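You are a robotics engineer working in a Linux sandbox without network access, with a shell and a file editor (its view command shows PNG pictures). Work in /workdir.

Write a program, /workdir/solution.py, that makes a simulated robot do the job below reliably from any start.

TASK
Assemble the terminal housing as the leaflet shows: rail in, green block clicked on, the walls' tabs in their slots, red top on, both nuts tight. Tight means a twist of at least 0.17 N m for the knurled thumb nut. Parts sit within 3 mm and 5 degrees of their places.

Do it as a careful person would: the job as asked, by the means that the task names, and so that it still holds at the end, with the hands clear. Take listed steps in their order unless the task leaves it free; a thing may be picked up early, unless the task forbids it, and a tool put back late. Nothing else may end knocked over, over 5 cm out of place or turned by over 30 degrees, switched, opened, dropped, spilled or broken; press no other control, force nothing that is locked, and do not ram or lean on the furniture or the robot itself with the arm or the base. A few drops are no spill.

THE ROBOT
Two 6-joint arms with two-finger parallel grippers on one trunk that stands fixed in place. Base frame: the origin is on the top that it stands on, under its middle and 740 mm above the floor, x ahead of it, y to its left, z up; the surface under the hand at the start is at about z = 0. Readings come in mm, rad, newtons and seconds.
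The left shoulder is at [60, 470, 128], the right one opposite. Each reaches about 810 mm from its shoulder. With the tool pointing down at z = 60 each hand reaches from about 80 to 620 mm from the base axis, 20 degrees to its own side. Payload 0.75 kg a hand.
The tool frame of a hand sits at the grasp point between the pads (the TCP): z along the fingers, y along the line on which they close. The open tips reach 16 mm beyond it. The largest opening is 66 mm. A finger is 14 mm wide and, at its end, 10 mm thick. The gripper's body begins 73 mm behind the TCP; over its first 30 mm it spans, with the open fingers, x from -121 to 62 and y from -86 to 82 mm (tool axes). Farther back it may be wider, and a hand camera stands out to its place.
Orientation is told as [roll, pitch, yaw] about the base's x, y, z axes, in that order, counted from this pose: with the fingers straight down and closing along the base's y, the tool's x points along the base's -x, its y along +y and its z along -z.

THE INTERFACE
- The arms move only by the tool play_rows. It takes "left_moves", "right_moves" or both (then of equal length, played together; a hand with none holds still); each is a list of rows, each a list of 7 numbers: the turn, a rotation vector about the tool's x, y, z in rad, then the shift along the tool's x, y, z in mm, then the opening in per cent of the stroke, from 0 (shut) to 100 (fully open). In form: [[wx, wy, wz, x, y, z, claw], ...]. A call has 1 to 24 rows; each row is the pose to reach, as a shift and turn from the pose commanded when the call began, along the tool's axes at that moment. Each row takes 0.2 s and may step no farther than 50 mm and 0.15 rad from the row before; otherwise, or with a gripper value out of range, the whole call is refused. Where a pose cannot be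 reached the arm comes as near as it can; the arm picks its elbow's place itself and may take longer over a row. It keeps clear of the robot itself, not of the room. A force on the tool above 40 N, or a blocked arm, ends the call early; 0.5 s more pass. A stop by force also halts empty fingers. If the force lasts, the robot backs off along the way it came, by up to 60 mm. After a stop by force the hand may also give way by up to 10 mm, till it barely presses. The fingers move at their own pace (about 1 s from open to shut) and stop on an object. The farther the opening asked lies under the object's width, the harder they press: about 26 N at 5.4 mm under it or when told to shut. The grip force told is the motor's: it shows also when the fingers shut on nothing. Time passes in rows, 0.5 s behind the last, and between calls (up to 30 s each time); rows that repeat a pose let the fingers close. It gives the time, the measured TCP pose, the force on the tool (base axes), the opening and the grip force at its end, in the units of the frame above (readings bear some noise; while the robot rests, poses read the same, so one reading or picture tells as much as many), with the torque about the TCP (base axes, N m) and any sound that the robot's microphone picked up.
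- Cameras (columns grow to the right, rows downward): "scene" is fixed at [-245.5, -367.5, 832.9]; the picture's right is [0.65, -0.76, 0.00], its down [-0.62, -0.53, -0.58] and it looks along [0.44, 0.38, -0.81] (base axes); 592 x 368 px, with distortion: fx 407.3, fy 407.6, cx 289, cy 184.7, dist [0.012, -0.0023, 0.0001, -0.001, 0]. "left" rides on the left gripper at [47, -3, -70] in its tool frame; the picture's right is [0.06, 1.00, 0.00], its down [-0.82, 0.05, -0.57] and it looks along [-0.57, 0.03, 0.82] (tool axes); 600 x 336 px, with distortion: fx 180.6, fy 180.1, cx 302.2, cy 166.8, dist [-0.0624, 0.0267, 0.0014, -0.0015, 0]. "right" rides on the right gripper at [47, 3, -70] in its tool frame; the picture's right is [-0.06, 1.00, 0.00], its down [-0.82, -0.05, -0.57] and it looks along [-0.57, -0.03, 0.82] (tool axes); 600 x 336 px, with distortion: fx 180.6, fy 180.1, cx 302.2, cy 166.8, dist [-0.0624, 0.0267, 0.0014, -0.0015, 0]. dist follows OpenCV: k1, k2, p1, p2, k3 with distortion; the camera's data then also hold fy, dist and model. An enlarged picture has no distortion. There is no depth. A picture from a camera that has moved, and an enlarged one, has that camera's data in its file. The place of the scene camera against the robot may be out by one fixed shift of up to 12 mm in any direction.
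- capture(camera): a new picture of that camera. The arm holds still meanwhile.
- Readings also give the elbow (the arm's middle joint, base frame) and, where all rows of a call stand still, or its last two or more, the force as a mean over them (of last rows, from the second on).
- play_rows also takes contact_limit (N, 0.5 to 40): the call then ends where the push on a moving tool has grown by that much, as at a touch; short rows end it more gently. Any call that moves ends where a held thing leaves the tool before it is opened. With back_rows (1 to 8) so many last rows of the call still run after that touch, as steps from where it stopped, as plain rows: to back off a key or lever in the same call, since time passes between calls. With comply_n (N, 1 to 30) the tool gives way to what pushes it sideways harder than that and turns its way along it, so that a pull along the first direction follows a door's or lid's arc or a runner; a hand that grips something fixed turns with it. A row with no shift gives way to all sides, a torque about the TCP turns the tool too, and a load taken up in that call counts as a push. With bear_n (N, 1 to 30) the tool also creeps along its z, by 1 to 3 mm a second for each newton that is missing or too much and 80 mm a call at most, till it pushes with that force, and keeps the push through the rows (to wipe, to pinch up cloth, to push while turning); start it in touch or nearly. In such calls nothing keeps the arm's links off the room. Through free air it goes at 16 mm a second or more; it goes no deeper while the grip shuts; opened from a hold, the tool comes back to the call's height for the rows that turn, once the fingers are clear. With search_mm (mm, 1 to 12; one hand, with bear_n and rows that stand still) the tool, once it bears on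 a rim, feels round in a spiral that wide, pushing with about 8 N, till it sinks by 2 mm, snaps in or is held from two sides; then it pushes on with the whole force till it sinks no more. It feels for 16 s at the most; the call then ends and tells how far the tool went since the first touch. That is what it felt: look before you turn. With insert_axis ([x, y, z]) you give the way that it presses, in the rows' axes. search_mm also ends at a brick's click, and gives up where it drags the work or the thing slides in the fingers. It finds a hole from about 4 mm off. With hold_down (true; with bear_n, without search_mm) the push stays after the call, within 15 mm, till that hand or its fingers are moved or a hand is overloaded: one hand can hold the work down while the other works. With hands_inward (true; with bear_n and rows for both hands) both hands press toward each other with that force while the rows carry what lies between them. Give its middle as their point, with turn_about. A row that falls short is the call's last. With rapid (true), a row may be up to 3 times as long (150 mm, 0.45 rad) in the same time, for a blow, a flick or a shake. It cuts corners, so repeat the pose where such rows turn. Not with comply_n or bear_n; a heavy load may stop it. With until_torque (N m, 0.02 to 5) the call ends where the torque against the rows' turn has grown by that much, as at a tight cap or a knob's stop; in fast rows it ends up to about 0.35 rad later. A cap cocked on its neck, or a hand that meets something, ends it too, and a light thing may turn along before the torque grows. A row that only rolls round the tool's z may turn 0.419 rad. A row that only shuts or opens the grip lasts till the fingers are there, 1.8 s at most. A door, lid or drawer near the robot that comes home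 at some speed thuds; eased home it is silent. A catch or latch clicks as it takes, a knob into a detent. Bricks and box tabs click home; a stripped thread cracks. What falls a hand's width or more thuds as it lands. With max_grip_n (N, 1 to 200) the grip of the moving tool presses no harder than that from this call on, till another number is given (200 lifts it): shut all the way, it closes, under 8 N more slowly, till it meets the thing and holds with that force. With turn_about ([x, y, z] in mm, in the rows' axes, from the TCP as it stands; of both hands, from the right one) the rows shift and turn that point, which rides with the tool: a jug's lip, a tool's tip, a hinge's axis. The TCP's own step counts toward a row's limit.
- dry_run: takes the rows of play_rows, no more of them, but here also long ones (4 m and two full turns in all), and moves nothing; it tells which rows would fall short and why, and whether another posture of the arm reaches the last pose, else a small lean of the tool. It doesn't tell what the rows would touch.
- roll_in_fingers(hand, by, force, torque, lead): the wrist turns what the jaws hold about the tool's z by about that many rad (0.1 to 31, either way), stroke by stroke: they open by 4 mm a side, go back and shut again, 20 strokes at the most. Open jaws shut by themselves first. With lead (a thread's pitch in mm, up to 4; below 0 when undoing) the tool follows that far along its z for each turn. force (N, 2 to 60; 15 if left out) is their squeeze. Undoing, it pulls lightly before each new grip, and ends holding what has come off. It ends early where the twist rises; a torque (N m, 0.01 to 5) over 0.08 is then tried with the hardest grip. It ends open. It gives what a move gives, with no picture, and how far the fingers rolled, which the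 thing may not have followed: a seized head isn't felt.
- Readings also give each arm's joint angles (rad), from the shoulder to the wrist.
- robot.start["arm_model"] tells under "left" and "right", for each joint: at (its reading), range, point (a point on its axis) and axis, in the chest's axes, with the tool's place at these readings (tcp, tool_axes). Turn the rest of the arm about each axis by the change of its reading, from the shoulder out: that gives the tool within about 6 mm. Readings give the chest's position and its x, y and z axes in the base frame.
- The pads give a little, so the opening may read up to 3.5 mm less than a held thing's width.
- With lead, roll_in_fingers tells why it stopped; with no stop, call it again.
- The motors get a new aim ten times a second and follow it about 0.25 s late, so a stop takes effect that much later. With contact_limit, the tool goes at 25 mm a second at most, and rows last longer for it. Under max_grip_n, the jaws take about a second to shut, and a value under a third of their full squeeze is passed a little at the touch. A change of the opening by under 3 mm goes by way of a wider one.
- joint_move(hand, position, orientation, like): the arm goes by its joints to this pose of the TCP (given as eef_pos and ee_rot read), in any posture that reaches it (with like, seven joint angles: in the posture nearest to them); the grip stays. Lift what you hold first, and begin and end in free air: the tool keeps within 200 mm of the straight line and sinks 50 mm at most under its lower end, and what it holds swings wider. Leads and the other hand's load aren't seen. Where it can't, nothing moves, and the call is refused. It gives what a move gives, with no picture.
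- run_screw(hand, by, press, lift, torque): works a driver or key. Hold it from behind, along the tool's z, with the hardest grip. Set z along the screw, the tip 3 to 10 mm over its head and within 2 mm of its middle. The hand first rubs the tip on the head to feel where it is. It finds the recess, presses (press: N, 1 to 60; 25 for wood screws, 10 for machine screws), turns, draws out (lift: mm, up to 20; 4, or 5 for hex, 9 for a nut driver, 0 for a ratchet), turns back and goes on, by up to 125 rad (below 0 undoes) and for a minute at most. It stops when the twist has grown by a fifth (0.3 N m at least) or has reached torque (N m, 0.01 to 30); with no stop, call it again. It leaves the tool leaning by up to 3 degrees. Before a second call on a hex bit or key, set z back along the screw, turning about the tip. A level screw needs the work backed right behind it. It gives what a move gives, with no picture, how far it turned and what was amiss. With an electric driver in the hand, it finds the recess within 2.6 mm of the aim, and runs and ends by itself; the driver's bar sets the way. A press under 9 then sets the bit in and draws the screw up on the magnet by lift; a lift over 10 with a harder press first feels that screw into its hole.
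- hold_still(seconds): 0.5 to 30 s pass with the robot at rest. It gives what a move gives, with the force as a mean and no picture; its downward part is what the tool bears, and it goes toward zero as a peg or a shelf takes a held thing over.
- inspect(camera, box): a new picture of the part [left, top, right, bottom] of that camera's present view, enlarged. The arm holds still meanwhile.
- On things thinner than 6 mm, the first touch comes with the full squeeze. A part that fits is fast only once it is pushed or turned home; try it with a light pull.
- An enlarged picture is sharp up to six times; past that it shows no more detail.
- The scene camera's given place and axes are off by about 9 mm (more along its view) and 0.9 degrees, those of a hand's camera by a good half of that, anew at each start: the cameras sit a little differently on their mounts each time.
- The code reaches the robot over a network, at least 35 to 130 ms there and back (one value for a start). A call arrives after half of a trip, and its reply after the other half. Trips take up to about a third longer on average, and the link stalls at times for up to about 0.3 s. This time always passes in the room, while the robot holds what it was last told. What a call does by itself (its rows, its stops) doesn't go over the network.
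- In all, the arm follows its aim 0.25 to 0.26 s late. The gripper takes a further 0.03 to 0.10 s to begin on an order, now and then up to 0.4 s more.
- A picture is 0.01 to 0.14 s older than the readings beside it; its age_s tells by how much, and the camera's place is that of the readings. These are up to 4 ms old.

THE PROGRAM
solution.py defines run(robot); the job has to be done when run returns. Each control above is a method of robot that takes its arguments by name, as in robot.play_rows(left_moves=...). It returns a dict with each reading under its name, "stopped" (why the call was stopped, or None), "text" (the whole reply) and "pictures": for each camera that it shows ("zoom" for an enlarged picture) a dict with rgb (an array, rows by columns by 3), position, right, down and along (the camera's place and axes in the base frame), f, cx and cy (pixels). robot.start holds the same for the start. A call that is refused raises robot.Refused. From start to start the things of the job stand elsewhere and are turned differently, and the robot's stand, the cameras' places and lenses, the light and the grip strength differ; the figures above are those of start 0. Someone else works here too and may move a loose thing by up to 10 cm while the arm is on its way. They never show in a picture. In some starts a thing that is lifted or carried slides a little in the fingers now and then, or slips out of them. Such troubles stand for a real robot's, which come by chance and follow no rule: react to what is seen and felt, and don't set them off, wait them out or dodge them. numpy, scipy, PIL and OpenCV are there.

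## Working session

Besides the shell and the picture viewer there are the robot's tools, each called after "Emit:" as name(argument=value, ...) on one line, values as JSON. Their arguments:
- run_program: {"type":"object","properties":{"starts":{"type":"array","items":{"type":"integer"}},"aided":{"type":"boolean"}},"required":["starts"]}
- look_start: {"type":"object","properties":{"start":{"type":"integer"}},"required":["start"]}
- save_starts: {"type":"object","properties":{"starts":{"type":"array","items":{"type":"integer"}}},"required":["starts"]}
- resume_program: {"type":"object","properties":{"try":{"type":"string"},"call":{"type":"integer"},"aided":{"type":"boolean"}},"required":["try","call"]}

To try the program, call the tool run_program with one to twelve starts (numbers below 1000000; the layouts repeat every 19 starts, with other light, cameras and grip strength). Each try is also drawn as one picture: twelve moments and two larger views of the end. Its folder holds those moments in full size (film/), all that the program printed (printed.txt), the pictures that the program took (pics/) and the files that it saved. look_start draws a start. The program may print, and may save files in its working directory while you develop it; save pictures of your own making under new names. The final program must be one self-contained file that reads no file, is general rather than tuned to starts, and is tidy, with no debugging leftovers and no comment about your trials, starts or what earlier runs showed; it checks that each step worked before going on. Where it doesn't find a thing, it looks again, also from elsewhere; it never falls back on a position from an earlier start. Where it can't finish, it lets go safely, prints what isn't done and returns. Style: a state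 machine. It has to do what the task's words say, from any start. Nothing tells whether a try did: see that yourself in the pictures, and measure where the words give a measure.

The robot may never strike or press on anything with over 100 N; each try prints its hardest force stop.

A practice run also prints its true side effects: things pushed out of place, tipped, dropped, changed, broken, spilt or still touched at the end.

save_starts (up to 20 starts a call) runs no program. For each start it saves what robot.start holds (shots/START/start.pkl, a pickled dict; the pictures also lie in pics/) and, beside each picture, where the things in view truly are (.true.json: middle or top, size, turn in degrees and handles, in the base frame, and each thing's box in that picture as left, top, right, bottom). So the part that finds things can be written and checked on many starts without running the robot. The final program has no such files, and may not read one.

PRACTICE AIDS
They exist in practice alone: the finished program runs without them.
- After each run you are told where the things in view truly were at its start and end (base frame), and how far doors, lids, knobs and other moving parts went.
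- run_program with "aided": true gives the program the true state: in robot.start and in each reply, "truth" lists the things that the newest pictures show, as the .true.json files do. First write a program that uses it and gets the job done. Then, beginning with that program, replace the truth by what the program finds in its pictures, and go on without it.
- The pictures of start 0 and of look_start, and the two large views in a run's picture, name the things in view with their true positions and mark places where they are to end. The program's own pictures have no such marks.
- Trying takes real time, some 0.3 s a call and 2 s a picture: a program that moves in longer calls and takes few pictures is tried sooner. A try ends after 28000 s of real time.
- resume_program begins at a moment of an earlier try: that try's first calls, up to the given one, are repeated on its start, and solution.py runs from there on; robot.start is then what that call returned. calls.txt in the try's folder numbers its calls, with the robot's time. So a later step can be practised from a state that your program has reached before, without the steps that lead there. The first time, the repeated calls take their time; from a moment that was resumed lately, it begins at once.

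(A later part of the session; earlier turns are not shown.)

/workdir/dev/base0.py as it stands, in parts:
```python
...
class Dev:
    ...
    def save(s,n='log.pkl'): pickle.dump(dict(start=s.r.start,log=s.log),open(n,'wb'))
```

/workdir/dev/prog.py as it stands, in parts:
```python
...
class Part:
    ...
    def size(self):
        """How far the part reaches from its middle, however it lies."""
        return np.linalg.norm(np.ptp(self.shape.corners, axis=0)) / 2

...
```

```bash
cd /workdir; ls runs/043_start149 | tail -n +80; ls runs/043_start149/film; cat src/f_motion.py; sed -n 1,254p src/d_arm.py
```

```text
ck_552_RELEASE.pkl
ck_556_VERIFY.pkl
ck_558_CHOOSE.pkl
ck_558_RECOVER.pkl
ck_560_CHOOSE.pkl
ck_560_SEARCH.pkl
ck_569_CHOOSE.pkl
ck_569_RECOVER.pkl
ck_571_CHOOSE.pkl
ck_571_SEARCH.pkl
ck_581_CHOOSE.pkl
ck_581_RECOVER.pkl
ck_583_CHOOSE.pkl
ck_583_FINISH.pkl
ck_587_DONE.pkl
film
film.png
ident_346.pkl
ident_401.pkl
ident_569.pkl
ident_581.pkl
look_103.jpg
look_106.jpg
look_112.jpg
look_118.jpg
look_155.jpg
look_158.jpg
look_171.jpg
look_178.jpg
look_186.jpg
look_190.jpg
look_193.jpg
look_203.jpg
look_209.jpg
look_213.jpg
look_222.jpg
look_226.jpg
look_229.jpg
look_238.jpg
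look_244.jpg
look_278.jpg
look_281.jpg
look_288.jpg
look_294.jpg
look_445.jpg
look_447.jpg
look_450.jpg
look_456.jpg
look_459.jpg
look_464.jpg
look_475.jpg
look_483.jpg
look_492.jpg
look_502.jpg
look_510.jpg
look_537.jpg
look_558.jpg
moves.txt
notes.txt
pics
printed.txt
solution.py
00_0s.png
01_43s.png
02_79s.png
03_123s.png
04_198s.png
05_284s.png
06_357s.png
07_498s.png
08_691s.png
09_904s.png
10_1004s.png
11_1160s.png
# --------------------------------------------------------------------------- getting about
# The arms are rows of spheres (x, y, z, radius); the things are convex solids.

HAND_SPHERES = np.array([[0, -60, -108, 32], [0, 60, -108, 32], [0, 0, -118, 45], [40, 0, -92, 27],
                         [-55, 0, -108, 35], [-98, 0, -102, 30], [0, 0, -160, 45], [0, 0, -200, 45]], float)
FINGER_SPHERES = np.array([[3, 5, 11, 5], [6, 7, 1, 7], [9, 10, -12, 9], [12, 14, -29, 12], [16, 18, -52, 17]], float)
MAST_SPHERES = np.array([[0, 0, 15, 55], [-125, 0, 670, 110]] + [[-150 * s, 0, 50 + 500 * s, 32]
                                                                 for s in np.linspace(0, 1, 14)])
SIGHT = 7 * DEG       # the clear part of a hand camera's view lies this far from the tool's z


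def sphere_gap(spheres, others):
    """For each set of spheres, its least distance to the others."""
    apart = np.linalg.norm(spheres[:, :, None, :3] - others[:, :3], axis=-1)
    return (apart - spheres[:, :, None, 3] - others[:, 3]).min(axis=(1, 2))


def hand_spheres(width):
    """A hand at this opening, in its tool's frame."""
    fingers = [(FINGER_SPHERES + (0, width / 2, 0, 0)) * (i, j, 1, 1) for i in (-1, 1) for j in (-1, 1)]
    return np.concatenate(fingers + [HAND_SPHERES])


class Mover:
    """Finds ways that keep an arm and its load off the things, the mast and the other arm."""

    def __init__(self, scene):
        self.scene = scene
        self.random = np.random.default_rng(1)

    @staticmethod
    def spheres(arm, qs, width, load=None):
        """The spheres of an arm's fingers, load, hand and links at each of these readings."""
        carried = [] if load is None else [np.c_[load.reshape(-1, 3), np.full(load.size // 3, 2.0)]]
        local = np.concatenate(carried + [hand_spheres(width)])
        frames = arm.frames(np.atleast_2d(qs) + arm.offsets)
        places = [np.einsum("nij,kj->nki", frames[:, 5, :3, :3], local[:, :3]) + frames[:, None, 5, :3, 3]]
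        for first, second in ((3, 2), (2, 1)):
            share = np.array([0.2, 0.4, 0.6, 0.8, 1.0])[:, None]
            places.append(frames[:, None, first, :3, 3] * (1 - share) + frames[:, None, second, :3, 3] * share)
        radii = np.r_[local[:, 3], np.full(5, 42.0), np.full(5, 55.0)]
        return np.concatenate([np.concatenate(places, axis=1), np.tile(radii[:, None], (len(frames), 1, 1))], axis=2)

    @staticmethod
    def load(arm):
        """Points on what the hand holds, in the tool's frame."""
        if arm.held is None:
            return None
        corners = apply(arm.held.hold, arm.held.shape.corners)
        return np.linspace(corners[:4], corners[4:], 5)

    def room(self, arm, qs, width, load=None, ignore=(), other_q=None):
        """At each of these readings, the least gap to anything; `other_q` False leaves out the other arm."""
        spheres, scene = self.spheres(arm, qs, width, load), self.scene
        gaps = [sphere_gap(spheres, MAST_SPHERES) - 10,
                sphere_gap(spheres[:, :-8], np.array([[*arm.shoulder, 70], [*arm.shoulder[:2], 0, 130]]))]
        solids = [moved_planes(scene.place(part), part.shape.solids) for part in scene.parts
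                  if not (part.lost or part.arm or part in ignore)]
        if solids:
            gaps.append((distance_to(spheres[..., :3], np.concatenate(solids)) - spheres[..., 3]).min(axis=1))
        if other_q is not False:
            other = scene.other(arm)
            theirs = self.spheres(other, other.q if other_q is None else other_q, other.width, self.load(other))[0]
            gaps.append(sphere_gap(spheres, theirs) - 10)
        return np.min(gaps, axis=0)

    def _rows(self, arm, corners, pace):
        """Readings along the lines between these corners, about `pace` mm apart."""
        rows = []
        for a, b in zip(corners, corners[1:]):
            tools = arm.frames(np.linspace(a, b, 5))[:, 5]
            length = np.linalg.norm(np.diff(tools[:, :3, 3], axis=0), axis=1).sum()
            rows += list(np.linspace(a, b, 2 + int(max(length / pace, np.abs(b - a).max() * 330 / pace)))[1:])
        return np.array(rows)

    def _free(self, arm, corners, margin, floor):
        rows = np.r_[[corners[0]], self._rows(arm, corners, 25.0)]
        load = self.load(arm)
        room = self.room(arm, rows, arm.width, load)
        spheres = self.spheres(arm, rows, arm.width, load)
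        height = (spheres[..., 2] - spheres[..., 3])[:, :-5].min(axis=1)
        steps = np.arange(len(rows))
        ok = True
        for values, wanted in ((room, margin), (height, floor)):
            allowed = np.minimum(wanted, np.minimum(values[0] + 3 * steps, values[-1] + 3 * steps[::-1]) - 2)
            ok = ok and (values >= allowed).all()
        return ok

    def _via(self, arm, q):
        """Some pose near this one, higher up and nearer to the shoulder."""
        T = arm.tool(q)
        inward = unit((arm.shoulder - T[:3, 3]) * (1, 1, 0))
        shift = self.random.uniform((0, -0.2, -0.5), (1, 1, 0.5)) @ [Z, inward, np.cross(Z, inward)]
        return arm.joints_for(pose(shift * self.random.choice([60, 120, 220])) @ T)

    def route(self, arm, goal, margin=18.0, floor=40.0):
        start = arm.q
        if self._free(arm, [start, goal], margin, floor):
            return [start, goal]
        ways = []
        for shares in [(0.5,), (0.0,), (1.0,), (0.0, 1.0), (0.2, 0.8), (0.0, 0.5, 1.0)] * 25:
            vias = [self._via(arm, start + s * (goal - start)) for s in shares]
            if all(via is not None for via in vias):
                ways.append([start, *vias, goal])
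        ways.sort(key=lambda way: np.linalg.norm(np.diff(way, axis=0)[:, :3], axis=1).sum())
        return next((way for way in ways if self._free(arm, way, margin, floor)), None)

    def go(self, arm, goal, **clearances):
        """Takes the arm to these readings; tells whether there was a way."""
        arm.engage()
        way = self.route(arm, goal, **clearances)
        if way is not None:
            rows = self._rows(arm, way, 28.0 if arm.held else 38.0)
            padded = np.r_[[arm.q] * 2, rows, [goal] * 2]
            arm.follow((padded[:-2] + 2 * padded[1:-1] + padded[2:])[1:] / 4)
        return way is not None

    def rest(self, arm):
        """Takes the arm to its own side, out of the other's way."""
        height = 320.0 if self.scene.leaflet.lost else 250.0
        for x, side in ((290, 0.85), (250, 1.0), (200, 0.7), (250, 1.3)):
            q = arm.joints_for(pose((x, side * arm.shoulder[1], height), TOOL_DOWN))
            if q is not None and self.room(arm, q, arm.width)[0] > 35 and self.go(arm, q, floor=height - 140):
                return True
        return False

    def bring(self, arm, goal, then=(), **clearances):
        """As go, but first sends the other arm off if it is in the way here or at the readings that follow."""
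        other = self.scene.other(arm)
        theirs = self.spheres(other, other.q, other.width, self.load(other))[0]
        if sphere_gap(self.spheres(arm, [goal, *then], arm.width, self.load(arm)), theirs).min() > 35:
            if self.go(arm, goal, **clearances):
                return True
        self.rest(other)
        return self.go(arm, goal, **clearances)

    @staticmethod
    def aimed(arm, target, distance, bearing, elevation, roll=0.0):
        """The readings at which the hand's camera looks at a point along this bearing, or None."""
        sight = rot(Z * bearing) @ rot(Y * (elevation - math.pi / 2)) @ TOOL_DOWN @ rot(Z * roll)
        turn = sight @ rot(Y * SIGHT)
        return arm.joints_for(pose(target - distance * sight[:, 2] - turn @ arm.mount[:3, 3], turn), 0.05)
# --------------------------------------------------------------------------- the arms
# Joints run from the waist to the wrist's roll and count the same way in both arms.

JOINT_AXES = (2, 1, 1, 2, 1, 2)
LINKS = np.array([[0, 0, 0], [0, 0, 0], [59.55, 0, 300], [0, 0, 300], [0, 0, 0], [0, 0, 199.7]])
JOINT_RANGE = np.array([[-2.6, -1.6, 0.45, -2.9, 0.3, -2.95], [2.6, 1.17, 2.9, 2.9, 2.13, 2.95]])
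COMPLIANCE = np.array([3.0, 2.4, 3.8, 8.0, 6.0, 15.0]) * 1e-3     # rad per N m
FRICTION = np.array([4.3, 10.0, 8.0, 2.5, 2.7, 4.7]) * 1e-3       # how far a joint trails its aim
MOST_TRIM = 0.018     # rad
STROKE = 66.0         # the gripper's widest opening
TIP = 16.0            # how far the fingertips reach beyond the TCP


class Blocked(Exception):
    """A move ended early."""


class Link:
    """Calls the robot and keeps its newest readings."""

    def __init__(self, robot):
        self.robot, self.readings, self.sounds = robot, robot.start, []

    def move(self, control, **arguments):
        self.readings = getattr(self.robot, control)(**arguments)
        self.sounds += [line for line in self.readings["text"].splitlines() if line.startswith("heard")]
        return self.readings

    def picture(self, camera, box):
        return self.robot.inspect(camera=camera, box=[int(round(b)) for b in box])["pictures"]["zoom"]


class Arm:
    """An arm with its hand camera. `q` is what the motors read; the links truly stand at q + offsets."""

    def __init__(self, link, name):
        self.link, self.name = link, name
        start = link.robot.start
        self.shoulder = np.add(start["arm_model"][name]["point"][1], start["chest position"])
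        self.lens = {key: start["pictures"][name][key] for key in ("f", "cx", "cy", "dist")}
        self.lens["size"] = np.array(start["pictures"][name]["rgb"].shape[1::-1])
        self.given_mount = inv(self.read_pose()) @ camera_pose(start["pictures"][name])
        self.mount, self.offsets, self.gains = self.given_mount, np.zeros(6), np.ones(3)
        self.aim = self.q                 # the joints last commanded
        self.engaged = False              # after a stop, the aim is only roughly known
        self.trim = np.zeros((2, 6))      # learnt extra lead of each joint, going down and going up
        self.idle_twists = []             # the wrist's friction, as felt in turns with nothing held
        self.claw = 100.0
        self.held = None

    def reading(self, key):
        return self.link.readings[f"{self.name}_{key}"]

    def read_pose(self):
        return pose(self.reading("eef_pos"), Rotation.from_euler("xyz", self.reading("ee_rot")).as_matrix() @ TOOL_DOWN)

    @property
    def q(self):
        return self.solve(self.read_pose())

    @property
    def width(self):
        return self.reading("gripper_width")

    @property
    def twist(self):
        """The torque with which the wrist turns clockwise, seen along the tool, its own friction included."""
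        return -float(self.read_pose()[:3, 2] @ self.reading("wrist_torque"))

    def frames(self, q):
        """The six joints' frames; the last is the tool's."""
        q = np.asarray(q, float)
        T, frames = pose(self.shoulder), []
        for k, (axis, reach) in enumerate(zip(JOINT_AXES, LINKS)):
            i, j = (axis + 1) % 3, (axis + 2) % 3
            step = np.tile(pose(reach), q.shape[:-1] + (1, 1))
            step[..., i, i] = step[..., j, j] = np.cos(q[..., k])
            step[..., j, i], step[..., i, j] = np.sin(q[..., k]), -np.sin(q[..., k])
            T = T @ step
            frames.append(T)
        return np.stack(frames, axis=-3)

    def solve(self, T):
        """The joints for a tool pose, elbow up; the arm is stretched where the pose is too far."""
        wrist = T[:3, 3] - LINKS[5, 2] * T[:3, 2] - self.shoulder
        upper, fore, kink = np.linalg.norm(LINKS[2]), LINKS[3, 2], math.atan2(LINKS[2, 0], LINKS[2, 2])
        waist = math.atan2(wrist[1], wrist[0])
        bend = math.acos(np.clip((wrist @ wrist - upper ** 2 - fore ** 2) / (2 * upper * fore), -1, 1))
        shoulder = (math.atan2(math.hypot(*wrist[:2]), wrist[2]) - kink
                    - math.atan2(fore * math.sin(bend), upper + fore * math.cos(bend)))
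        M = (rot(Z * waist) @ rot(Y * (shoulder + bend + kink))).T @ T[:3, :3]
        return np.array([waist, shoulder, bend + kink, math.atan2(M[1, 2], M[0, 2]),
                         math.acos(np.clip(M[2, 2], -1, 1)), math.atan2(M[2, 1], -M[2, 0])])

    def tool(self, q=None):
        """The tool's true pose."""
        return self.frames((self.q if q is None else q) + self.offsets)[..., 5, :, :]

    def joints_for(self, T, spare=0.0):
        """The readings at which the tool truly has this pose, or None out of reach."""
        true = self.solve(T)
        q = true - self.offsets
        fits = true[2] > JOINT_RANGE[0, 2] and (q > JOINT_RANGE[0] + spare).all() and (q < JOINT_RANGE[1] - spare).all()
        return q if fits else None

    def jacobian(self, q):
        """The tool's twist, in its own axes, for each joint's turn."""
        frames = inv(self.frames(q)[5]) @ self.frames(q)
        axes = frames[np.arange(6), :3, JOINT_AXES]
        return np.r_[np.cross(frames[:, :3, 3], axes).T, axes.T]

    def camera_slopes(self, q):
        """The camera's twist for a change of the joint offsets and of the mount."""
        return np.c_[adjoint(inv(self.mount)) @ self.jacobian(q + self.offsets), np.eye(6)]

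    def sag(self, q):
        """How far the arm's weight turns each joint from its aim."""
        frames = self.frames(q)
        origins, axes = frames[:, :3, 3], frames[np.arange(6), :3, JOINT_AXES]
        torque = np.zeros(6)
        for borne_by, place, mass in ((2, origins[1:3].mean(0), 0.8), (3, origins[2:4].mean(0), 0.75),
                                      (6, apply(frames[5], (-10, 0, -110)), 0.9)):
            torque[:borne_by] += (axes * np.cross(place - origins, -9.81e-3 * mass * Z)).sum(1)[:borne_by]
        return COMPLIANCE * torque

    def aim_for(self, q, way):
        """The aim that brings each joint to q going this way (1 or -1), or leaves it at rest there (0)."""
        trim = self.trim.mean(axis=0) + way * (self.trim[1] - self.trim[0]) / 2
        return q - self.sag(q) + way * FRICTION + trim

    def learn(self, goal, way):
        """Adapts the leads to where the joints came to rest."""
        miss = np.clip(goal - self.q, -0.01, 0.01) * (np.abs(way) > 0.99)
        self.trim = np.clip(self.trim + miss * np.where([way < 0, way > 0], 0.35, 0.15), -MOST_TRIM, MOST_TRIM)

    def engage(self):
        """Makes the commanded pose known again. The tool must be in free air."""
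        if self.engaged:
            return
        self.trim -= self.trim.mean(axis=0)
        aim = self.aim_for(self.q, np.zeros(6))
        T = self.frames(aim)[5]
        self.link.move("joint_move", hand=self.name, position=T[:3, 3].tolist(),
                       orientation=Rotation.from_matrix(T[:3, :3] @ TOOL_DOWN).as_euler("xyz").tolist())
        self.aim, self.engaged = aim, True

    def play(self, aims, **options):
        """Commands these joint aims one after the other, in as many rows and calls as they need."""
        steps = [self.aim]
        for aim in aims:
            change = to_twist(inv(self.frames(steps[-1])[5]) @ self.frames(aim)[5])
            count = 1 + int(max(np.linalg.norm(change[:3]) / 46, np.linalg.norm(change[3:]) / 0.135))
            steps += list(np.linspace(steps[-1], aim, count + 1)[1:])
        poses = self.frames(steps)[:, 5]
        first = 0
        while first < len(steps) - 1:
            left = len(steps) - 1 - first
            count = left if left <= 20 else min(20, left - 6)
            twists = [to_twist(inv(poses[first]) @ T) for T in poses[first + 1:first + count + 1]]
            rows = [[*map(float, t[3:]), *map(float, t[:3]), self.claw] for t in twists]
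            reply = self.link.move("play_rows", **{self.name + "_moves": rows}, **options)
            first += count
            self.aim = steps[first]
            if reply["stopped"]:
                self.aim, self.engaged = self.q, False
                raise Blocked(reply["stopped"])
        return reply

    def follow(self, path, learn=True):
        """Runs through these joint readings, one for each row, and rests at the last."""
        path = np.array([self.q, *path])
        way, aims = np.zeros(6), []
        for k in range(1, len(path)):
            ahead = path[min(k + 1, len(path) - 1)] - path[max(k - 3, 0)]
            way = np.where(np.abs(ahead) > 4e-4, np.sign(ahead), 0)
            aims.append(self.aim_for(path[k], way))
        self.play(aims + [aims[-1]] * 2 + [self.aim_for(path[-1], np.zeros(6))])
        if learn:
            self.learn(path[-1], way)

    def line(self, T, pace):
        """The joint readings along a straight way to this true pose, `pace` mm apart, or None."""
        here = self.tool()
        change = inv(here) @ T
        shift, turn = change[:3, 3], rotvec(change[:3, :3])
        count = 1 + int(max(np.linalg.norm(shift) / pace, np.linalg.norm(turn) / 0.1))
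        path = [self.joints_for(here @ pose(shift * s, rot(turn * s)), -0.04) for s in np.arange(1, count + 1) / count]
        return None if any(q is None for q in path) or np.abs(np.diff([self.q] + path, axis=0)).max() > 0.5 else path

    def glide(self, T, pace=12.0, learn=True):
        path = self.line(T, pace)
        if path is None:
            raise Blocked("out of reach")
        self.follow(path, learn)

    def rise(self, height, pace=14.0):
        """Goes straight up by this much, or as far as the arm reaches."""
        for share in (1.0, 0.7, 0.4):
            path = self.line(raised(self.tool(), share * height), pace) if height > 0 else None
            if path:
                return self.follow(path, learn=False)

    def withdraw(self, distance):
        self.glide(self.tool() @ pose(-distance * Z), 10.0, learn=False)

    def relax(self):
        """Stops pushing."""
        self.follow([self.q], learn=False)

    def settle(self, T, tolerance, lever=50.0, depth=0.4, tries=10):
        """Pulls each joint a little harder, step by step, till the tool's pose is right: `lever` mm from
        the TCP it may be off by `tolerance` sideways, and along the tool by tolerance / depth."""
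        goal = self.solve(T) - self.offsets
        slopes = self.jacobian(goal) * np.array([1, 1, depth, lever, lever, lever])[:, None]
        q, way, moved = self.q, np.zeros(6), np.zeros(6)
        for _ in range(tries):
            miss = np.linalg.norm(slopes @ (goal - q))
            note("   settle", miss, (goal - q) * 1000)
            if miss < tolerance:
                break
            if miss > 12:
                raise Blocked(f"the {self.name} hand does not get to its place")
            step = np.clip(goal - q, -0.015, 0.015)
            wanted = np.sign(step) * (np.abs(step) * np.linalg.norm(slopes, axis=0) > 0.35 * tolerance)
            onward = self.aim + 0.8 * step + 0.15 * wanted * FRICTION * (moved * wanted < 5e-4)
            aim = np.where(wanted == way, onward, self.aim_for(q + step, 0.6 * wanted))
            self.play([np.where(wanted == 0, self.aim, aim)] * 2)
            way, moved, q = np.where(wanted == 0, way, wanted), self.q - q, self.q
            lead = np.clip(self.aim - self.aim_for(q, way), -0.01, 0.01) * (moved * wanted > 8e-4)
            self.trim = np.clip(self.trim + lead * np.where([way < 0, way > 0], 0.5, 0.1), -MOST_TRIM, MOST_TRIM)
        note("   settled", np.linalg.norm(slopes @ (goal - q)), _)

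    def press(self, T, force, rows=3):
        """Aims at a true pose and, beyond it, pushes down with about this force."""
        goal = self.solve(T) - self.offsets
        torque = self.jacobian(goal)[:3].T @ T[:3, :3].T @ (-force * Z) / 1000
        aim = self.aim_for(goal, np.clip(torque / 0.15, -1, 1)) + COMPLIANCE * torque
        return self.play([*np.linspace(self.aim, aim, rows + 1)[1:], aim, aim])

    def roll(self, angle, pace=0.4, **options):
        """Turns the wrist alone."""
        count = 1 + int(abs(angle) / pace)
        rows = [[0.0, 0.0, float(angle * k / count), 0.0, 0.0, 0.0, self.claw] for k in range(1, count + 1)]
        reply = self.link.move("play_rows", **{self.name + "_moves": rows}, **options)
        self.aim = self.aim + angle * np.eye(6)[5]
        if reply["stopped"]:
            self.aim, self.engaged = self.q, False
        return reply["stopped"]

    def grip(self, width):
        """Opens the fingers to this width; 0 shuts them with their full force."""
        self.claw = float(np.clip(100 * width / STROKE, 0, 100))
        self.play([self.aim] * 2)
```

View /workdir/runs/043_start149/film.png

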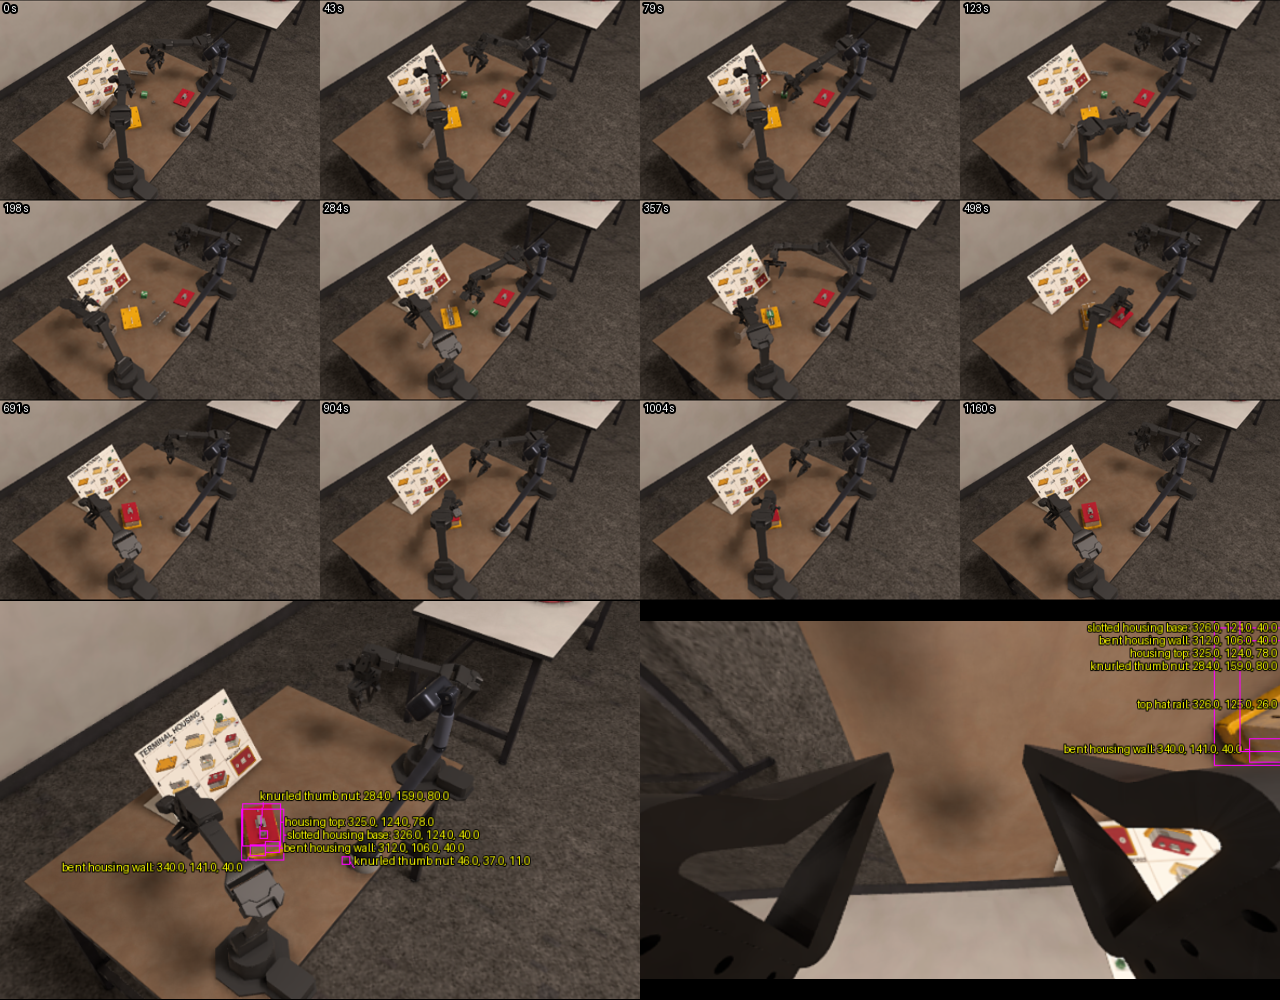

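```bash
cd /workdir; ls runs/043_start149/pics | tail -30; grep -n "" runs/043_start149/notes.txt | tail -40 | cut -c1-220
```

```text
551_zoom.json
551_zoom.png
559_zoom.json
559_zoom.png
560_zoom.json
560_zoom.png
586_zoom.json
586_zoom.png
587_zoom.json
587_zoom.png
608_zoom.json
608_zoom.png
609_zoom.json
609_zoom.png
613_zoom.json
613_zoom.png
615_zoom.json
615_zoom.png
617_zoom.json
617_zoom.png
620_zoom.json
620_zoom.png
626_zoom.json
626_zoom.png
628_zoom.json
628_zoom.png
630_zoom.json
630_zoom.png
633_zoom.json
633_zoom.png
388:540   turn 2 -2.57 -0.01 22.80 
389:541   turn 1 -2.55 -0.01 22.80 
390:542   turn 0 -2.25 -0.03 22.80 
391:543   turn 0 -1.95 0.00 22.80 
392:544   turn 0 -1.65 0.04 22.80 
393:545   turn 0 -1.35 0.05 22.80 
394:546   turn 0 -1.05 0.03 22.40 
395:547   turn 0 -0.76 0.24 21.70 
396:548   turn 3 -0.73 0.24 21.60 
397:549   turn 3 -0.71 0.25 21.60 
398:550   turn 3 -0.69 0.21 21.60 
399:551   turn 3 -0.66 0.26 21.60 
400:552 tighten 0.10 [0.24 0.25 0.21 0.26] 0.33 21.70
401:552 == RELEASE
402:556 == VERIFY
403:558 relate nut 1 [92.0 87.3] [100.0 100.0] [-0.2 0.2 0.6 0.0 0.0 0.0] base [0.1 -0.1 0.0]
404:558 sits [-0.2 0.2 0.6 0.0 0.0 0.0]
405:558 verified nut [-0.2 0.2 0.6 0.0 0.0 0.0]
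406:558 == CHOOSE
407:558 !! CHOOSE no nut within reach
408:558 == RECOVER
409:560 == CHOOSE
410:560 == SEARCH
411:562 locate nut [0.00] [[nut on rim 0.96 [46.5 41.1 0.0] -57.17 0.26] [nut on rim 0.93 [46.3 41.1 -0.0] -58.69 0.26] [nut on rim 0.83 [53.7 40.0 0.0] 125.21 0.26]]
412:569 locate nut [0.00] [[nut on rim 0.84 [47.4 36.2 0.0] 123.79 0.26] [nut aslant 0.79 [46.1 39.1 0.0] -158.69 0.26] [nut on rim 0.77 [47.4 37.1 0.0] 122.79 0.26]]
413:569 locate nut [12.00 40.00 72.00] [[nut on rim 0.84 [48.2 37.0 0.7] 123.62 3.81] [nut on rim 0.74 [45.1 41.1 0.5] -56.24 2.53]]
414:569 == CHOOSE
415:569 !! CHOOSE no nut within reach
416:569 == RECOVER
417:571 == CHOOSE
418:571 == SEARCH
419:574 locate nut [0.00] [[nut on rim 0.97 [45.9 41.2 0.0] -57.00 0.26] [nut on rim 0.96 [45.7 41.2 0.0] -58.57 0.26] [nut on rim 0.85 [53.2 40.2 0.0] 126.41 0.26]]
420:581 locate nut [0.00] [[nut on rim 0.87 [47.3 36.4 0.0] 123.85 0.26] [nut on rim 0.78 [44.6 40.4 0.0] -56.01 0.26] [nut on rim 0.78 [48.4 37.7 0.0] 123.43 0.26]]
421:581 locate nut [12.00 40.00 72.00] [[nut on rim 0.83 [48.5 37.1 0.1] 123.63 4.36] [nut on rim 0.74 [45.3 41.3 0.4] -56.53 2.96]]
422:581 == CHOOSE
423:581 !! CHOOSE no nut within reach
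424:581 == RECOVER
425:583 == CHOOSE
426:583 == FINISH
427:587 == DONE
```

```bash
cd /workdir; cat src/g_survey.py
```

```text
# --------------------------------------------------------------------------- finding things

SWEEP = ((-10, 88), (210, 82), (430, 72), (620, 55))     # x of a strip of table, and how steeply to look at it
TABLE_AREA = ((-220, -620), (760, 620))
# For each lie: height and colour of its upper face, cell size of its plan, the turns to try in the plan, and
# the further turns that give about the same footprint (in degrees).
Signs = collections.namedtuple("Signs", "height channel cell yaws alike", defaults=[(0,)])
SIGNS = {"leaflet": Signs(0.0, GREY, 6.0, range(0, 360, 3)),
         "base": Signs(DECK, YELLOW, 4.0, range(0, 180, 5)),
         "top": Signs(10.0, RED, 4.0, range(0, 180, 5)),
         "rail": Signs(15.0, GREY, 3.0, range(0, 180, 4)),
         "rail over": Signs(19.0, GREY, 3.0, range(0, 180, 4)),
         "block": Signs(30.5, GREEN, 3.0, range(0, 90, 6), (0, 90)),
         "block over": Signs(25.0, GREEN, 3.0, range(0, 90, 6), (0, 90)),
         "block on side": Signs(40.0, GREEN, 3.0, range(0, 180, 6), (0, 180)),
         "block on end": Signs(38.0, GREEN, 3.0, range(0, 180, 6), (0, 180)),
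         "wall": Signs(63.0, GREY, 2.5, range(0, 360, 4)),
         "wall over": Signs(55.0, GREY, 2.5, range(0, 360, 4)),
         "wall on back": Signs(2.0, GREY, 3.0, range(0, 180, 4), (0, 180)),
         "wall on ends": Signs(44.0, GREY, 3.0, range(0, 180, 4), (0, 180)),
         "nut": Signs(15.0, GREY, 2.5, range(1)),
         "nut over": Signs(12.0, GREY, 2.5, range(1)),
         "nut on rim": Signs(18.0, GREY, 2.5, range(1), range(0, 360, 45)),
         "nut aslant": Signs(14.0, GREY, 2.5, range(1), range(0, 360, 45))}
# A fit of a part; it has sightings if the part lies flat on the table.
Find = collections.namedtuple("Find", "merit lie place sightings")
NO_FIND = Find(0.0, None, None, [])
SURE = 0.8            # a find of less merit may be something else


def around(point, radius):
    return point[:2] - radius, point[:2] + radius


def table_pixels(rgb):
    """Which pixels have about the table's hue."""
    red, green, blue = np.moveaxis(rgb + 1, -1, 0)
    return (red > 50) & (np.abs(green / red - TABLE_COLOUR[1]) < 0.09) & (np.abs(blue / red - TABLE_COLOUR[2]) < 0.15)


def colour_gains(shots):
    """The gains that give the table its usual hue in this camera."""
    pixels = np.concatenate([shot.raw[::4, ::4].reshape(-1, 3) for shot in shots])
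    gains = np.ones(3)
    for _ in range(3):
        table = pixels[table_pixels(pixels * gains)]
        if len(table) > 0.1 * len(pixels):
            gains = TABLE_COLOUR / np.median(table / table[:, :1], axis=0)
    return gains / gains.mean()


def tint(shot, lie):
    """How much each pixel looks like the upper face of a part in this lie, from 0 to 1."""
    rgb, channel = shot.blurred(0.7), SIGNS[lie].channel
    light = rgb.mean(axis=2)
    amount = rgb @ CHANNELS[channel] / (light + 25) - (0.2 if channel in (YELLOW, GREEN) else 0)
    if channel != GREY:
        return np.clip(amount / 0.5, 0, 1)
    table = table_pixels(rgb)
    level = np.median(light[table]) if table.any() else 90.0
    if lie == "leaflet":
        return np.where(table, 0, 0.5 + 0.5 * np.clip(amount / 0.4, 0, 1) * np.clip((light / level - 1.1) / 0.4, 0, 1))
    return np.clip(amount / 0.45, 0, 1) * np.clip((light / level - 0.5) / 0.4, 0, 1)


@functools.cache
def footprint_filters(lie):
    """For each turn, a filter that gives 1 on the part's footprint with nothing round it."""
    shape, signs = SHAPES[lie], SIGNS[lie]
    half = round(np.linalg.norm(shape.corners[:, :2], axis=1).max() / signs.cell) + 9
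    line = np.arange(-3 * half, 3 * half + 1) * signs.cell / 3
    x, y = np.meshgrid(line, line)
    inside = np.hypot(x, y) < (12 if lie.startswith("nut") else 0)
    for height in (1.0, signs.height - 0.5):
        points = np.dstack([x, y, np.full(x.shape, height), np.ones(x.shape)])
        for planes in shape.solids:
            inside |= (points @ planes.T <= 0.2).all(axis=2)
    inside = inside.astype(np.float32)
    weights = cv2.GaussianBlur(inside, (0, 0), 2) - cv2.GaussianBlur(inside, (0, 0), 6 if lie in EDGE_ON else 10)
    if lie == "leaflet":
        weights *= y < -60
        weights[weights < 0] *= weights[weights > 0].sum() / -weights[weights < 0].sum()
    weights *= 9 / (weights * inside).sum()
    turns = [3 * rot(-Z * yaw * DEG)[:2, :2] for yaw in signs.yaws]
    return [cv2.warpAffine(weights, np.c_[turn, 3 * half - turn @ (half, half)], (2 * half + 1,) * 2,
                           flags=cv2.INTER_LINEAR | cv2.WARP_INVERSE_MAP) for turn in turns]


class Survey:
    """Finds the parts: by their footprints in a plan of the table first, then by their edges."""

    def __init__(self, scene, mover):
        self.scene, self.mover = scene, mover

    def _uncovered(self, shot, known):
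        """Which pixels show neither the fingers nor one of the known parts."""
        uncovered = shot.past_fingers.copy()
        for part in known:
            seen = apply(inv(shot.camera) @ self.scene.place(part), part.shape.point)
            if (seen[:, 2] > 20).sum() > 2:
                hull = cv2.convexHull(shot.pixels(seen[seen[:, 2] > 20]).astype(np.int32))
                cv2.fillConvexPoly(uncovered, hull, 0)
                cv2.polylines(uncovered, [hull], True, 0, 5)
        return uncovered

    def _plan(self, lie, shots, area, support):
        """A view from above, as the mean tint of these pictures at the height of the lie's upper face."""
        signs, parts = SIGNS[lie], self.scene.parts
        x, y = np.meshgrid(*(np.arange(low, high, signs.cell) for low, high in zip(*area)))
        points = np.dstack([x, y, np.full(x.shape, support + signs.height)])
        total, weight = np.zeros(x.shape), np.zeros(x.shape)
        showing = {lie} | {part.kind for part in parts if lie == "base" and part.seat is not None}
        known = [part for part in parts if not (part.lost or part.missing or (part.seat is not None and lie == "base"))
                 and (not support or part.kind in ("leaflet", "nut"))]
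        for shot in shots:
            shot.prepare(self.scene.covariance[shot.arm])
            seen = apply(inv(shot.camera), points).astype(np.float32)
            blur = max(0.3 * signs.cell * shot.f / max(shot.camera[2, 3] - support - signs.height, 50), 0.3)
            tints = np.max([tint(shot, shown) for shown in showing], axis=0)
            layers = np.dstack([cv2.GaussianBlur(tints, (0, 0), blur), self._uncovered(shot, known)])
            plan = cv2.remap(layers.astype(np.float32), shot.pixels(seen).astype(np.float32), None, cv2.INTER_LINEAR)
            steep = plan[..., 1] * (seen[..., 2] > 20) * (shot.camera[2, 3] ** 2 / (seen ** 2).sum(axis=2)) ** 3
            total, weight = total + plan[..., 0] * steep, weight + steep
        unseen = 0.4 if lie == "leaflet" else 0.0
        return ((total + 1e-5 * unseen) / (weight + 1e-5)).astype(np.float32)

    def _possible(self, lie, place):
        """Whether a part could lie here, off the robot's feet, the leaflet and its own twin."""
        scene, point = self.scene, place[:3, 3]
        taken = [(np.zeros(3), 55.0)] + [(arm.shoulder, 100.0) for arm in scene.arms]
        taken += [(scene.place(twin)[:3, 3], 12.0) for twin in scene.parts
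                  if lie in twin.lies and not (twin.lost or twin.missing)]
        if not scene.leaflet.lost:
            stand = moved_planes(scene.leaflet.spot.place, scene.leaflet.shape.solids)
            if distance_to(point[None] + 10 * Z, stand) < 0:
                return False
        return all(np.linalg.norm((point - centre)[:2]) > radius for centre, radius in taken)

    def candidates(self, lie, shots, area=TABLE_AREA, count=7, support=0.0):
        """The likeliest places of a part in this lie, on a support of this height, best first, with their scores."""
        plan, signs = self._plan(lie, shots, area, support), SIGNS[lie]
        best, best_yaw = np.full(plan.shape, -1, np.float32), np.zeros(plan.shape)
        for yaw, kernel in zip(signs.yaws, footprint_filters(lie)):
            score = cv2.filter2D(plan, -1, kernel, borderType=cv2.BORDER_REPLICATE)
            best_yaw[score > best], best = yaw * DEG, np.maximum(best, score)
        found = []
        while len(found) < count and best.max() > 0.22:
            row, column = np.unravel_index(best.argmax(), best.shape)
            place = flat(*(area[0] + signs.cell * np.array([column, row])), best_yaw[row, column], support)
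            if self._possible(lie, place):
                found.append((place, best.max()))
            cv2.circle(best, (int(column), int(row)), 10, -1, -1)
        return found

    def _confirm(self, part, guess, shots):
        """Fits the part's edges near a guess on the table, in each picture by itself."""
        turn = 0.001 if part.lie in ROUND else max(0.05, 3 / part.size)
        part.put(spot=Spot(guess, 2 * SIGNS[part.lie].cell, turn))
        counts = [Look(self.scene, shot).in_view(part, shot) for shot in shots]
        shares, places, sightings = [], [], []
        for index in np.argsort(counts)[::-1][:3]:
            if counts[index] > 0.4 * max(counts):
                look = Look(self.scene, shots[index])
                shares.append(look.find(part, shots[index], least=0.7) or 0.5)
                if shares[-1] > 0.5:
                    places.append(look.place(part))
                    sightings.append(look.sighting(part, shots[index]))
        if not places:
            return NO_FIND
        discord = np.linalg.norm(np.ptp(places, axis=0)[:2, 3])
        return Find((max(shares) + np.mean(shares)) / 2 - 0.012 * min(discord, 10), part.lie, places[0], sightings)

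    def _confirm_astray(self, part, guess, shots):
        """Fits the part's edges near a guess in any pose, in all pictures at once."""
        part.put(astray=guess)
        look = Look(self.scene, *shots, slack=4.0)
        shares = [look.find(part, shot, least=0.55) for shot in shots]
        place = look.place(part)
        others = [moved_planes(self.scene.place(other), other.shape.solids) for other in self.scene.parts
                  if not (other.lost or other is part)]
        points = apply(place, part.shape.point)
        clash = np.mean((distance_to(points, np.concatenate(others)) < 0.5) | (points[:, 2] < -2.5))
        shares = [share and look.fit.support(shot, look.bodies[part])[0] for share, shot in zip(shares, shots)]
        merit = np.mean(np.maximum(shares, 0.4)) - max(0.0, clash - 0.1) - 0.04
        return Find(merit, part.lie, place, []) if merit > 0.68 else NO_FIND

    def best_find(self, part, shots, area, lies, count=7, supports=(0.0,)):
        """The best fit of a part within an area, in one of these lies and on one of these supports."""
        lie, spot, astray = part.lie, part.spot, part.astray
        found = [NO_FIND]
        for part.lie, support in itertools.product(lies, supports):
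            part.put()
            for guess, _ in self.candidates(part.lie, shots, area, count, support):
                if part is self.scene.base and spot and guess[:2, 0] @ spot.place[:2, 0] < 0:
                    guess = guess @ HALF_TURN
                confirm = self._confirm_astray if support else self._confirm
                fits = [confirm(part, guess @ flat(0, 0, turn * DEG), shots) for turn in SIGNS[part.lie].alike]
                part.put()
                found += [fit for fit in fits if fit.merit and self._possible(fit.lie, fit.place)]
                if any(fit.merit > SURE for fit in found if fit.lie == part.lie):
                    break
        note("locate", part.kind, supports, [(f.lie, f.merit, f.place[:3, 3], yaw_of(f.place) / DEG, math.acos(f.place[2, 2] * .99999) / DEG) for f in sorted(found, key=lambda o: -o[0])[:3] if f.merit])
        part.lie = lie
        part.put(spot=spot, astray=astray)
        return max(found, key=lambda find: find.merit)

    def adopt(self, part, find):
        """Takes a find for the part's place; tells whether there was one."""
        if not find.merit:
            return False
        part.lie, part.missing = find.lie, False
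        if find.sightings:
            part.put(spot=Spot(find.place, 30.0, 0.01 if part.lie in ROUND else 0.3))
        else:
            part.put(astray=find.place)
        for sighting in find.sightings:
            sighting.spot = part.spot
            self.scene.learn(sighting)
        return True

    def locate(self, part, shots, area=TABLE_AREA):
        """Looks for a part that stands upright on the table; tells whether it was found."""
        return self.adopt(part, self.best_find(part, shots, area, [part.kind]))

    def sweep(self, arm, side=0.52, ahead=0.0):
        """Pictures of that arm's half of the table, from above everything that stands on it."""
        shots = []
        for x, elevation in SWEEP:
            target = np.array([x + ahead, side * arm.shoulder[1], 0.0])
            q = self.mover.aimed(arm, target, 400 / math.sin(elevation * DEG), 0.0, elevation * DEG)
            if q is not None and self.mover.go(arm, q, floor=290.0):
                shots.append(self.scene.shoot(arm))
        return shots

    def calibration_poses(self, arm, count):
        """Views of the base that together tell most about the arm's joints and camera."""
        base = self.scene.base.spot.place
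        target = base[:3, 3] + DECK * Z
        bearing = math.atan2(*(target - arm.shoulder)[1::-1])
        options = []
        for distance, aside, elevation, roll in itertools.product(
                (260, 330), range(-120, 121, 60), (38, 55, 75), (-145, -90, 0, 90, 145)):
            q = self.mover.aimed(arm, target, distance, bearing + aside * DEG, elevation * DEG, roll * DEG)
            if q is not None and self.mover.room(arm, q, STROKE, other_q=False)[0] > 45 and arm.tool(q)[2, 3] > 150:
                carry = adjoint(inv(arm.tool(q) @ arm.mount) @ base)
                noise = carry @ spread((0.15, 0.15, 0.4), 0.002) @ carry.T + READING_DOUBT
                J = np.c_[arm.camera_slopes(q), -carry[:, LEVEL]]
                options.append((q, J.T @ np.linalg.solve(noise, J)))
        known, chosen = np.diag(np.r_[OFFSET_DOUBT, MOUNT_DOUBT, 30, 30, 1] ** -2.0), []
        for _ in range(min(count, len(options))):
            q, gain = options.pop(int(np.argmax([np.linalg.slogdet(known + gain)[1] for _, gain in options])))
            known = known + gain
            chosen.append(q)
        return chosen

    def calibrate(self, arm):
        """Shows the base to this hand from many sides; tells whether it saw it often enough."""
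        scene, poses, seen = self.scene, self.calibration_poses(arm, 6), 0
        while poses:
            q = poses.pop(int(np.argmin([np.abs(q - arm.q).sum() for q in poses])))
            if self.mover.bring(arm, q, margin=35.0, floor=110.0):
                seen += (scene.check(arm, scene.base, margin=15.0 if seen > 2 else 45.0)
                         or self.locate(scene.base, [scene.shoot(arm)], around(scene.base.spot.place[:3, 3], 170)))
        return seen >= 4

    def look_down(self, arm, point, height, floor=40.0, skip=0):
        """A wide picture of the table round a point, from about this height; None where there is no way."""
        bearing = math.atan2(*(point - arm.shoulder)[1::-1])
        views = [self.mover.aimed(arm, point, height / math.sin(elevation * DEG), bearing, elevation * DEG, roll * DEG)
                 for elevation in (85, 72, 60, 48) for roll in (0, 90, -90)]
        views = [q for q in views if q is not None and arm.tool(q)[2, 3] - TIP > floor
                 and self.mover.room(arm, q, STROKE, other_q=False)[0] > 25]
        for q in views[skip:skip + 3]:
            if self.mover.bring(arm, q, floor=floor):
                return self.scene.shoot(arm)
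        return None

    def close_views(self, arms, point, size):
        """Enlarged pictures of what lies round a point: one from above, and two aslant from different sides."""
        shots, sights = [], []
        box = point + np.array(list(itertools.product((-size, size), (-size, size), (0, 40))))
        for elevations in ((80, 68), (50, 60), (50, 60)):
            for arm, elevation, aside in itertools.product(arms, elevations, (0, 50, -50, 100, -100)):
                bearing = math.atan2(*(point - arm.shoulder)[1::-1]) + aside * DEG
                sight = rot(Z * bearing) @ rot(Y * elevation * DEG) @ X
                q = self.mover.aimed(arm, point, 290.0, bearing, elevation * DEG)
                if (q is not None and all(sight @ other < math.cos(25 * DEG) for other in sights[:1])
                        and all(sight @ other < math.cos(45 * DEG) for other in sights[1:])
                        and self.mover.room(arm, q, STROKE, other_q=False)[0] > 25
                        and self.mover.bring(arm, q, floor=100.0)):
                    shots.append(self.scene.shoot(arm, box, 0.0))
                    sights.append(sight)
                    break
        return shots

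    def meet_base(self, shots):
        """Finds the base with each hand in turn, which also gives their cameras a first calibration."""
        scene, base = self.scene, self.scene.base
        for guess, _ in self.candidates("base", shots):
            point, seen = guess[:3, 3], set()
            for arm, skip in itertools.product(scene.arms, (0, 1)):
                shot = self.look_down(arm, point, 410.0, floor=290.0, skip=skip)
                if shot and self.locate(base, [shot], around(point, 130)):
                    point = base.spot.place[:3, 3]
                    seen.add(arm)
            if seen:
                return True
        return False

    def overviews(self, arms, point):
        """Wide pictures with the area that they tell of: round a point if there is one, then of the whole table."""
        for (height, skip), arm in itertools.product(((350.0, 0), (420.0, 3)), arms if point is not None else ()):
            shot = self.look_down(arm, point, height, floor=110.0, skip=skip)
            if shot:
                yield [shot], around(point, 170)
        for side, ahead in ((0.4, 60.0), (0.75, -40.0)):
            shots = []
            for arm in arms:
                self.mover.rest(self.scene.other(arm))
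                shots += self.sweep(arm, side, ahead)
            yield shots, TABLE_AREA

    def hints(self, part, shots, area):
        """Points where wide pictures suggest that a part lies, the likeliest first."""
        find = self.best_find(part, shots, area, part.lies, 2)
        blobs = [blob for lie in part.lies for blob in self.candidates(lie, shots, area, 2)]
        blobs += [(find.place, 2.0)] if find.merit > SURE else []
        return [place[:3, 3] * (1, 1, 0) for place, _ in sorted(blobs, key=lambda blob: -blob[1])[:len(part.lies) + 2]]

    def identify(self, part, arms, point, reach):
        """Finds from close by how a part lies within this reach of a point."""
        shots = self.close_views(sorted(arms, key=lambda arm: np.linalg.norm(arm.shoulder - point)), point,
                                 part.size + reach)
        if len(shots) < 2:
            return NO_FIND
        area = around(point, part.size + reach + 15)
        finds = [self.best_find(part, shots, area, part.lies, 2)]
        if finds[0].merit < 0.9:
            finds.append(self.best_find(part, shots, area, part.lies, 2, (12.0, 40.0, 72.0)))
        keep((self, part, shots, point, reach), None)
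        return max(finds, key=lambda find: find.merit)

    def search(self, part):
        """Looks for a part where it was last, then all over the table; tells whether it was found."""
        arms, last, tried, best = [arm for arm in self.scene.arms if arm.held is None], None, [], NO_FIND
        if not part.lost:
            last = self.scene.place(part)[:3, 3] * (1, 1, 0)
            arms.sort(key=lambda arm: np.linalg.norm(arm.shoulder - last))
        for shots, area in self.overviews(arms, last):
            if part.kind not in GRASPS:
                if self.locate(part, shots, area):
                    return True
                continue
            looks = [(point, 25.0) for point in self.hints(part, shots, area)] + [(last, 80.0)] * (last is not None)
            for point, reach in looks:
                if all(reach > before or np.linalg.norm(point - other) > part.size for other, before in tried):
                    tried.append((point, reach))
                    best = max(best, self.identify(part, arms, point, reach), key=lambda find: find.merit)
                    if best.merit > SURE:
                        return self.adopt(part, best)
        return best.merit > 0.7 and self.adopt(part, best)
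```

```bash
cd /workdir; python3 - <<'E'
from PIL import Image
ims=[Image.open(f'runs/043_start149/pics/{n}_zoom.png').convert('RGB') for n in (626,628,630,633)]
print([i.size for i in ims])
W=640
ims=[i.resize((W,int(i.size[1]*W/i.size[0]))) for i in ims]
H=max(i.size[1] for i in ims)
o=Image.new('RGB',(2*W,2*H))
for k,i in enumerate(ims): o.paste(i,((k%2)*W,(k//2)*H))
o.save('tmp/v.png')
E
```

```text
[(600, 332), (600, 332), (600, 332), (600, 332)]
```

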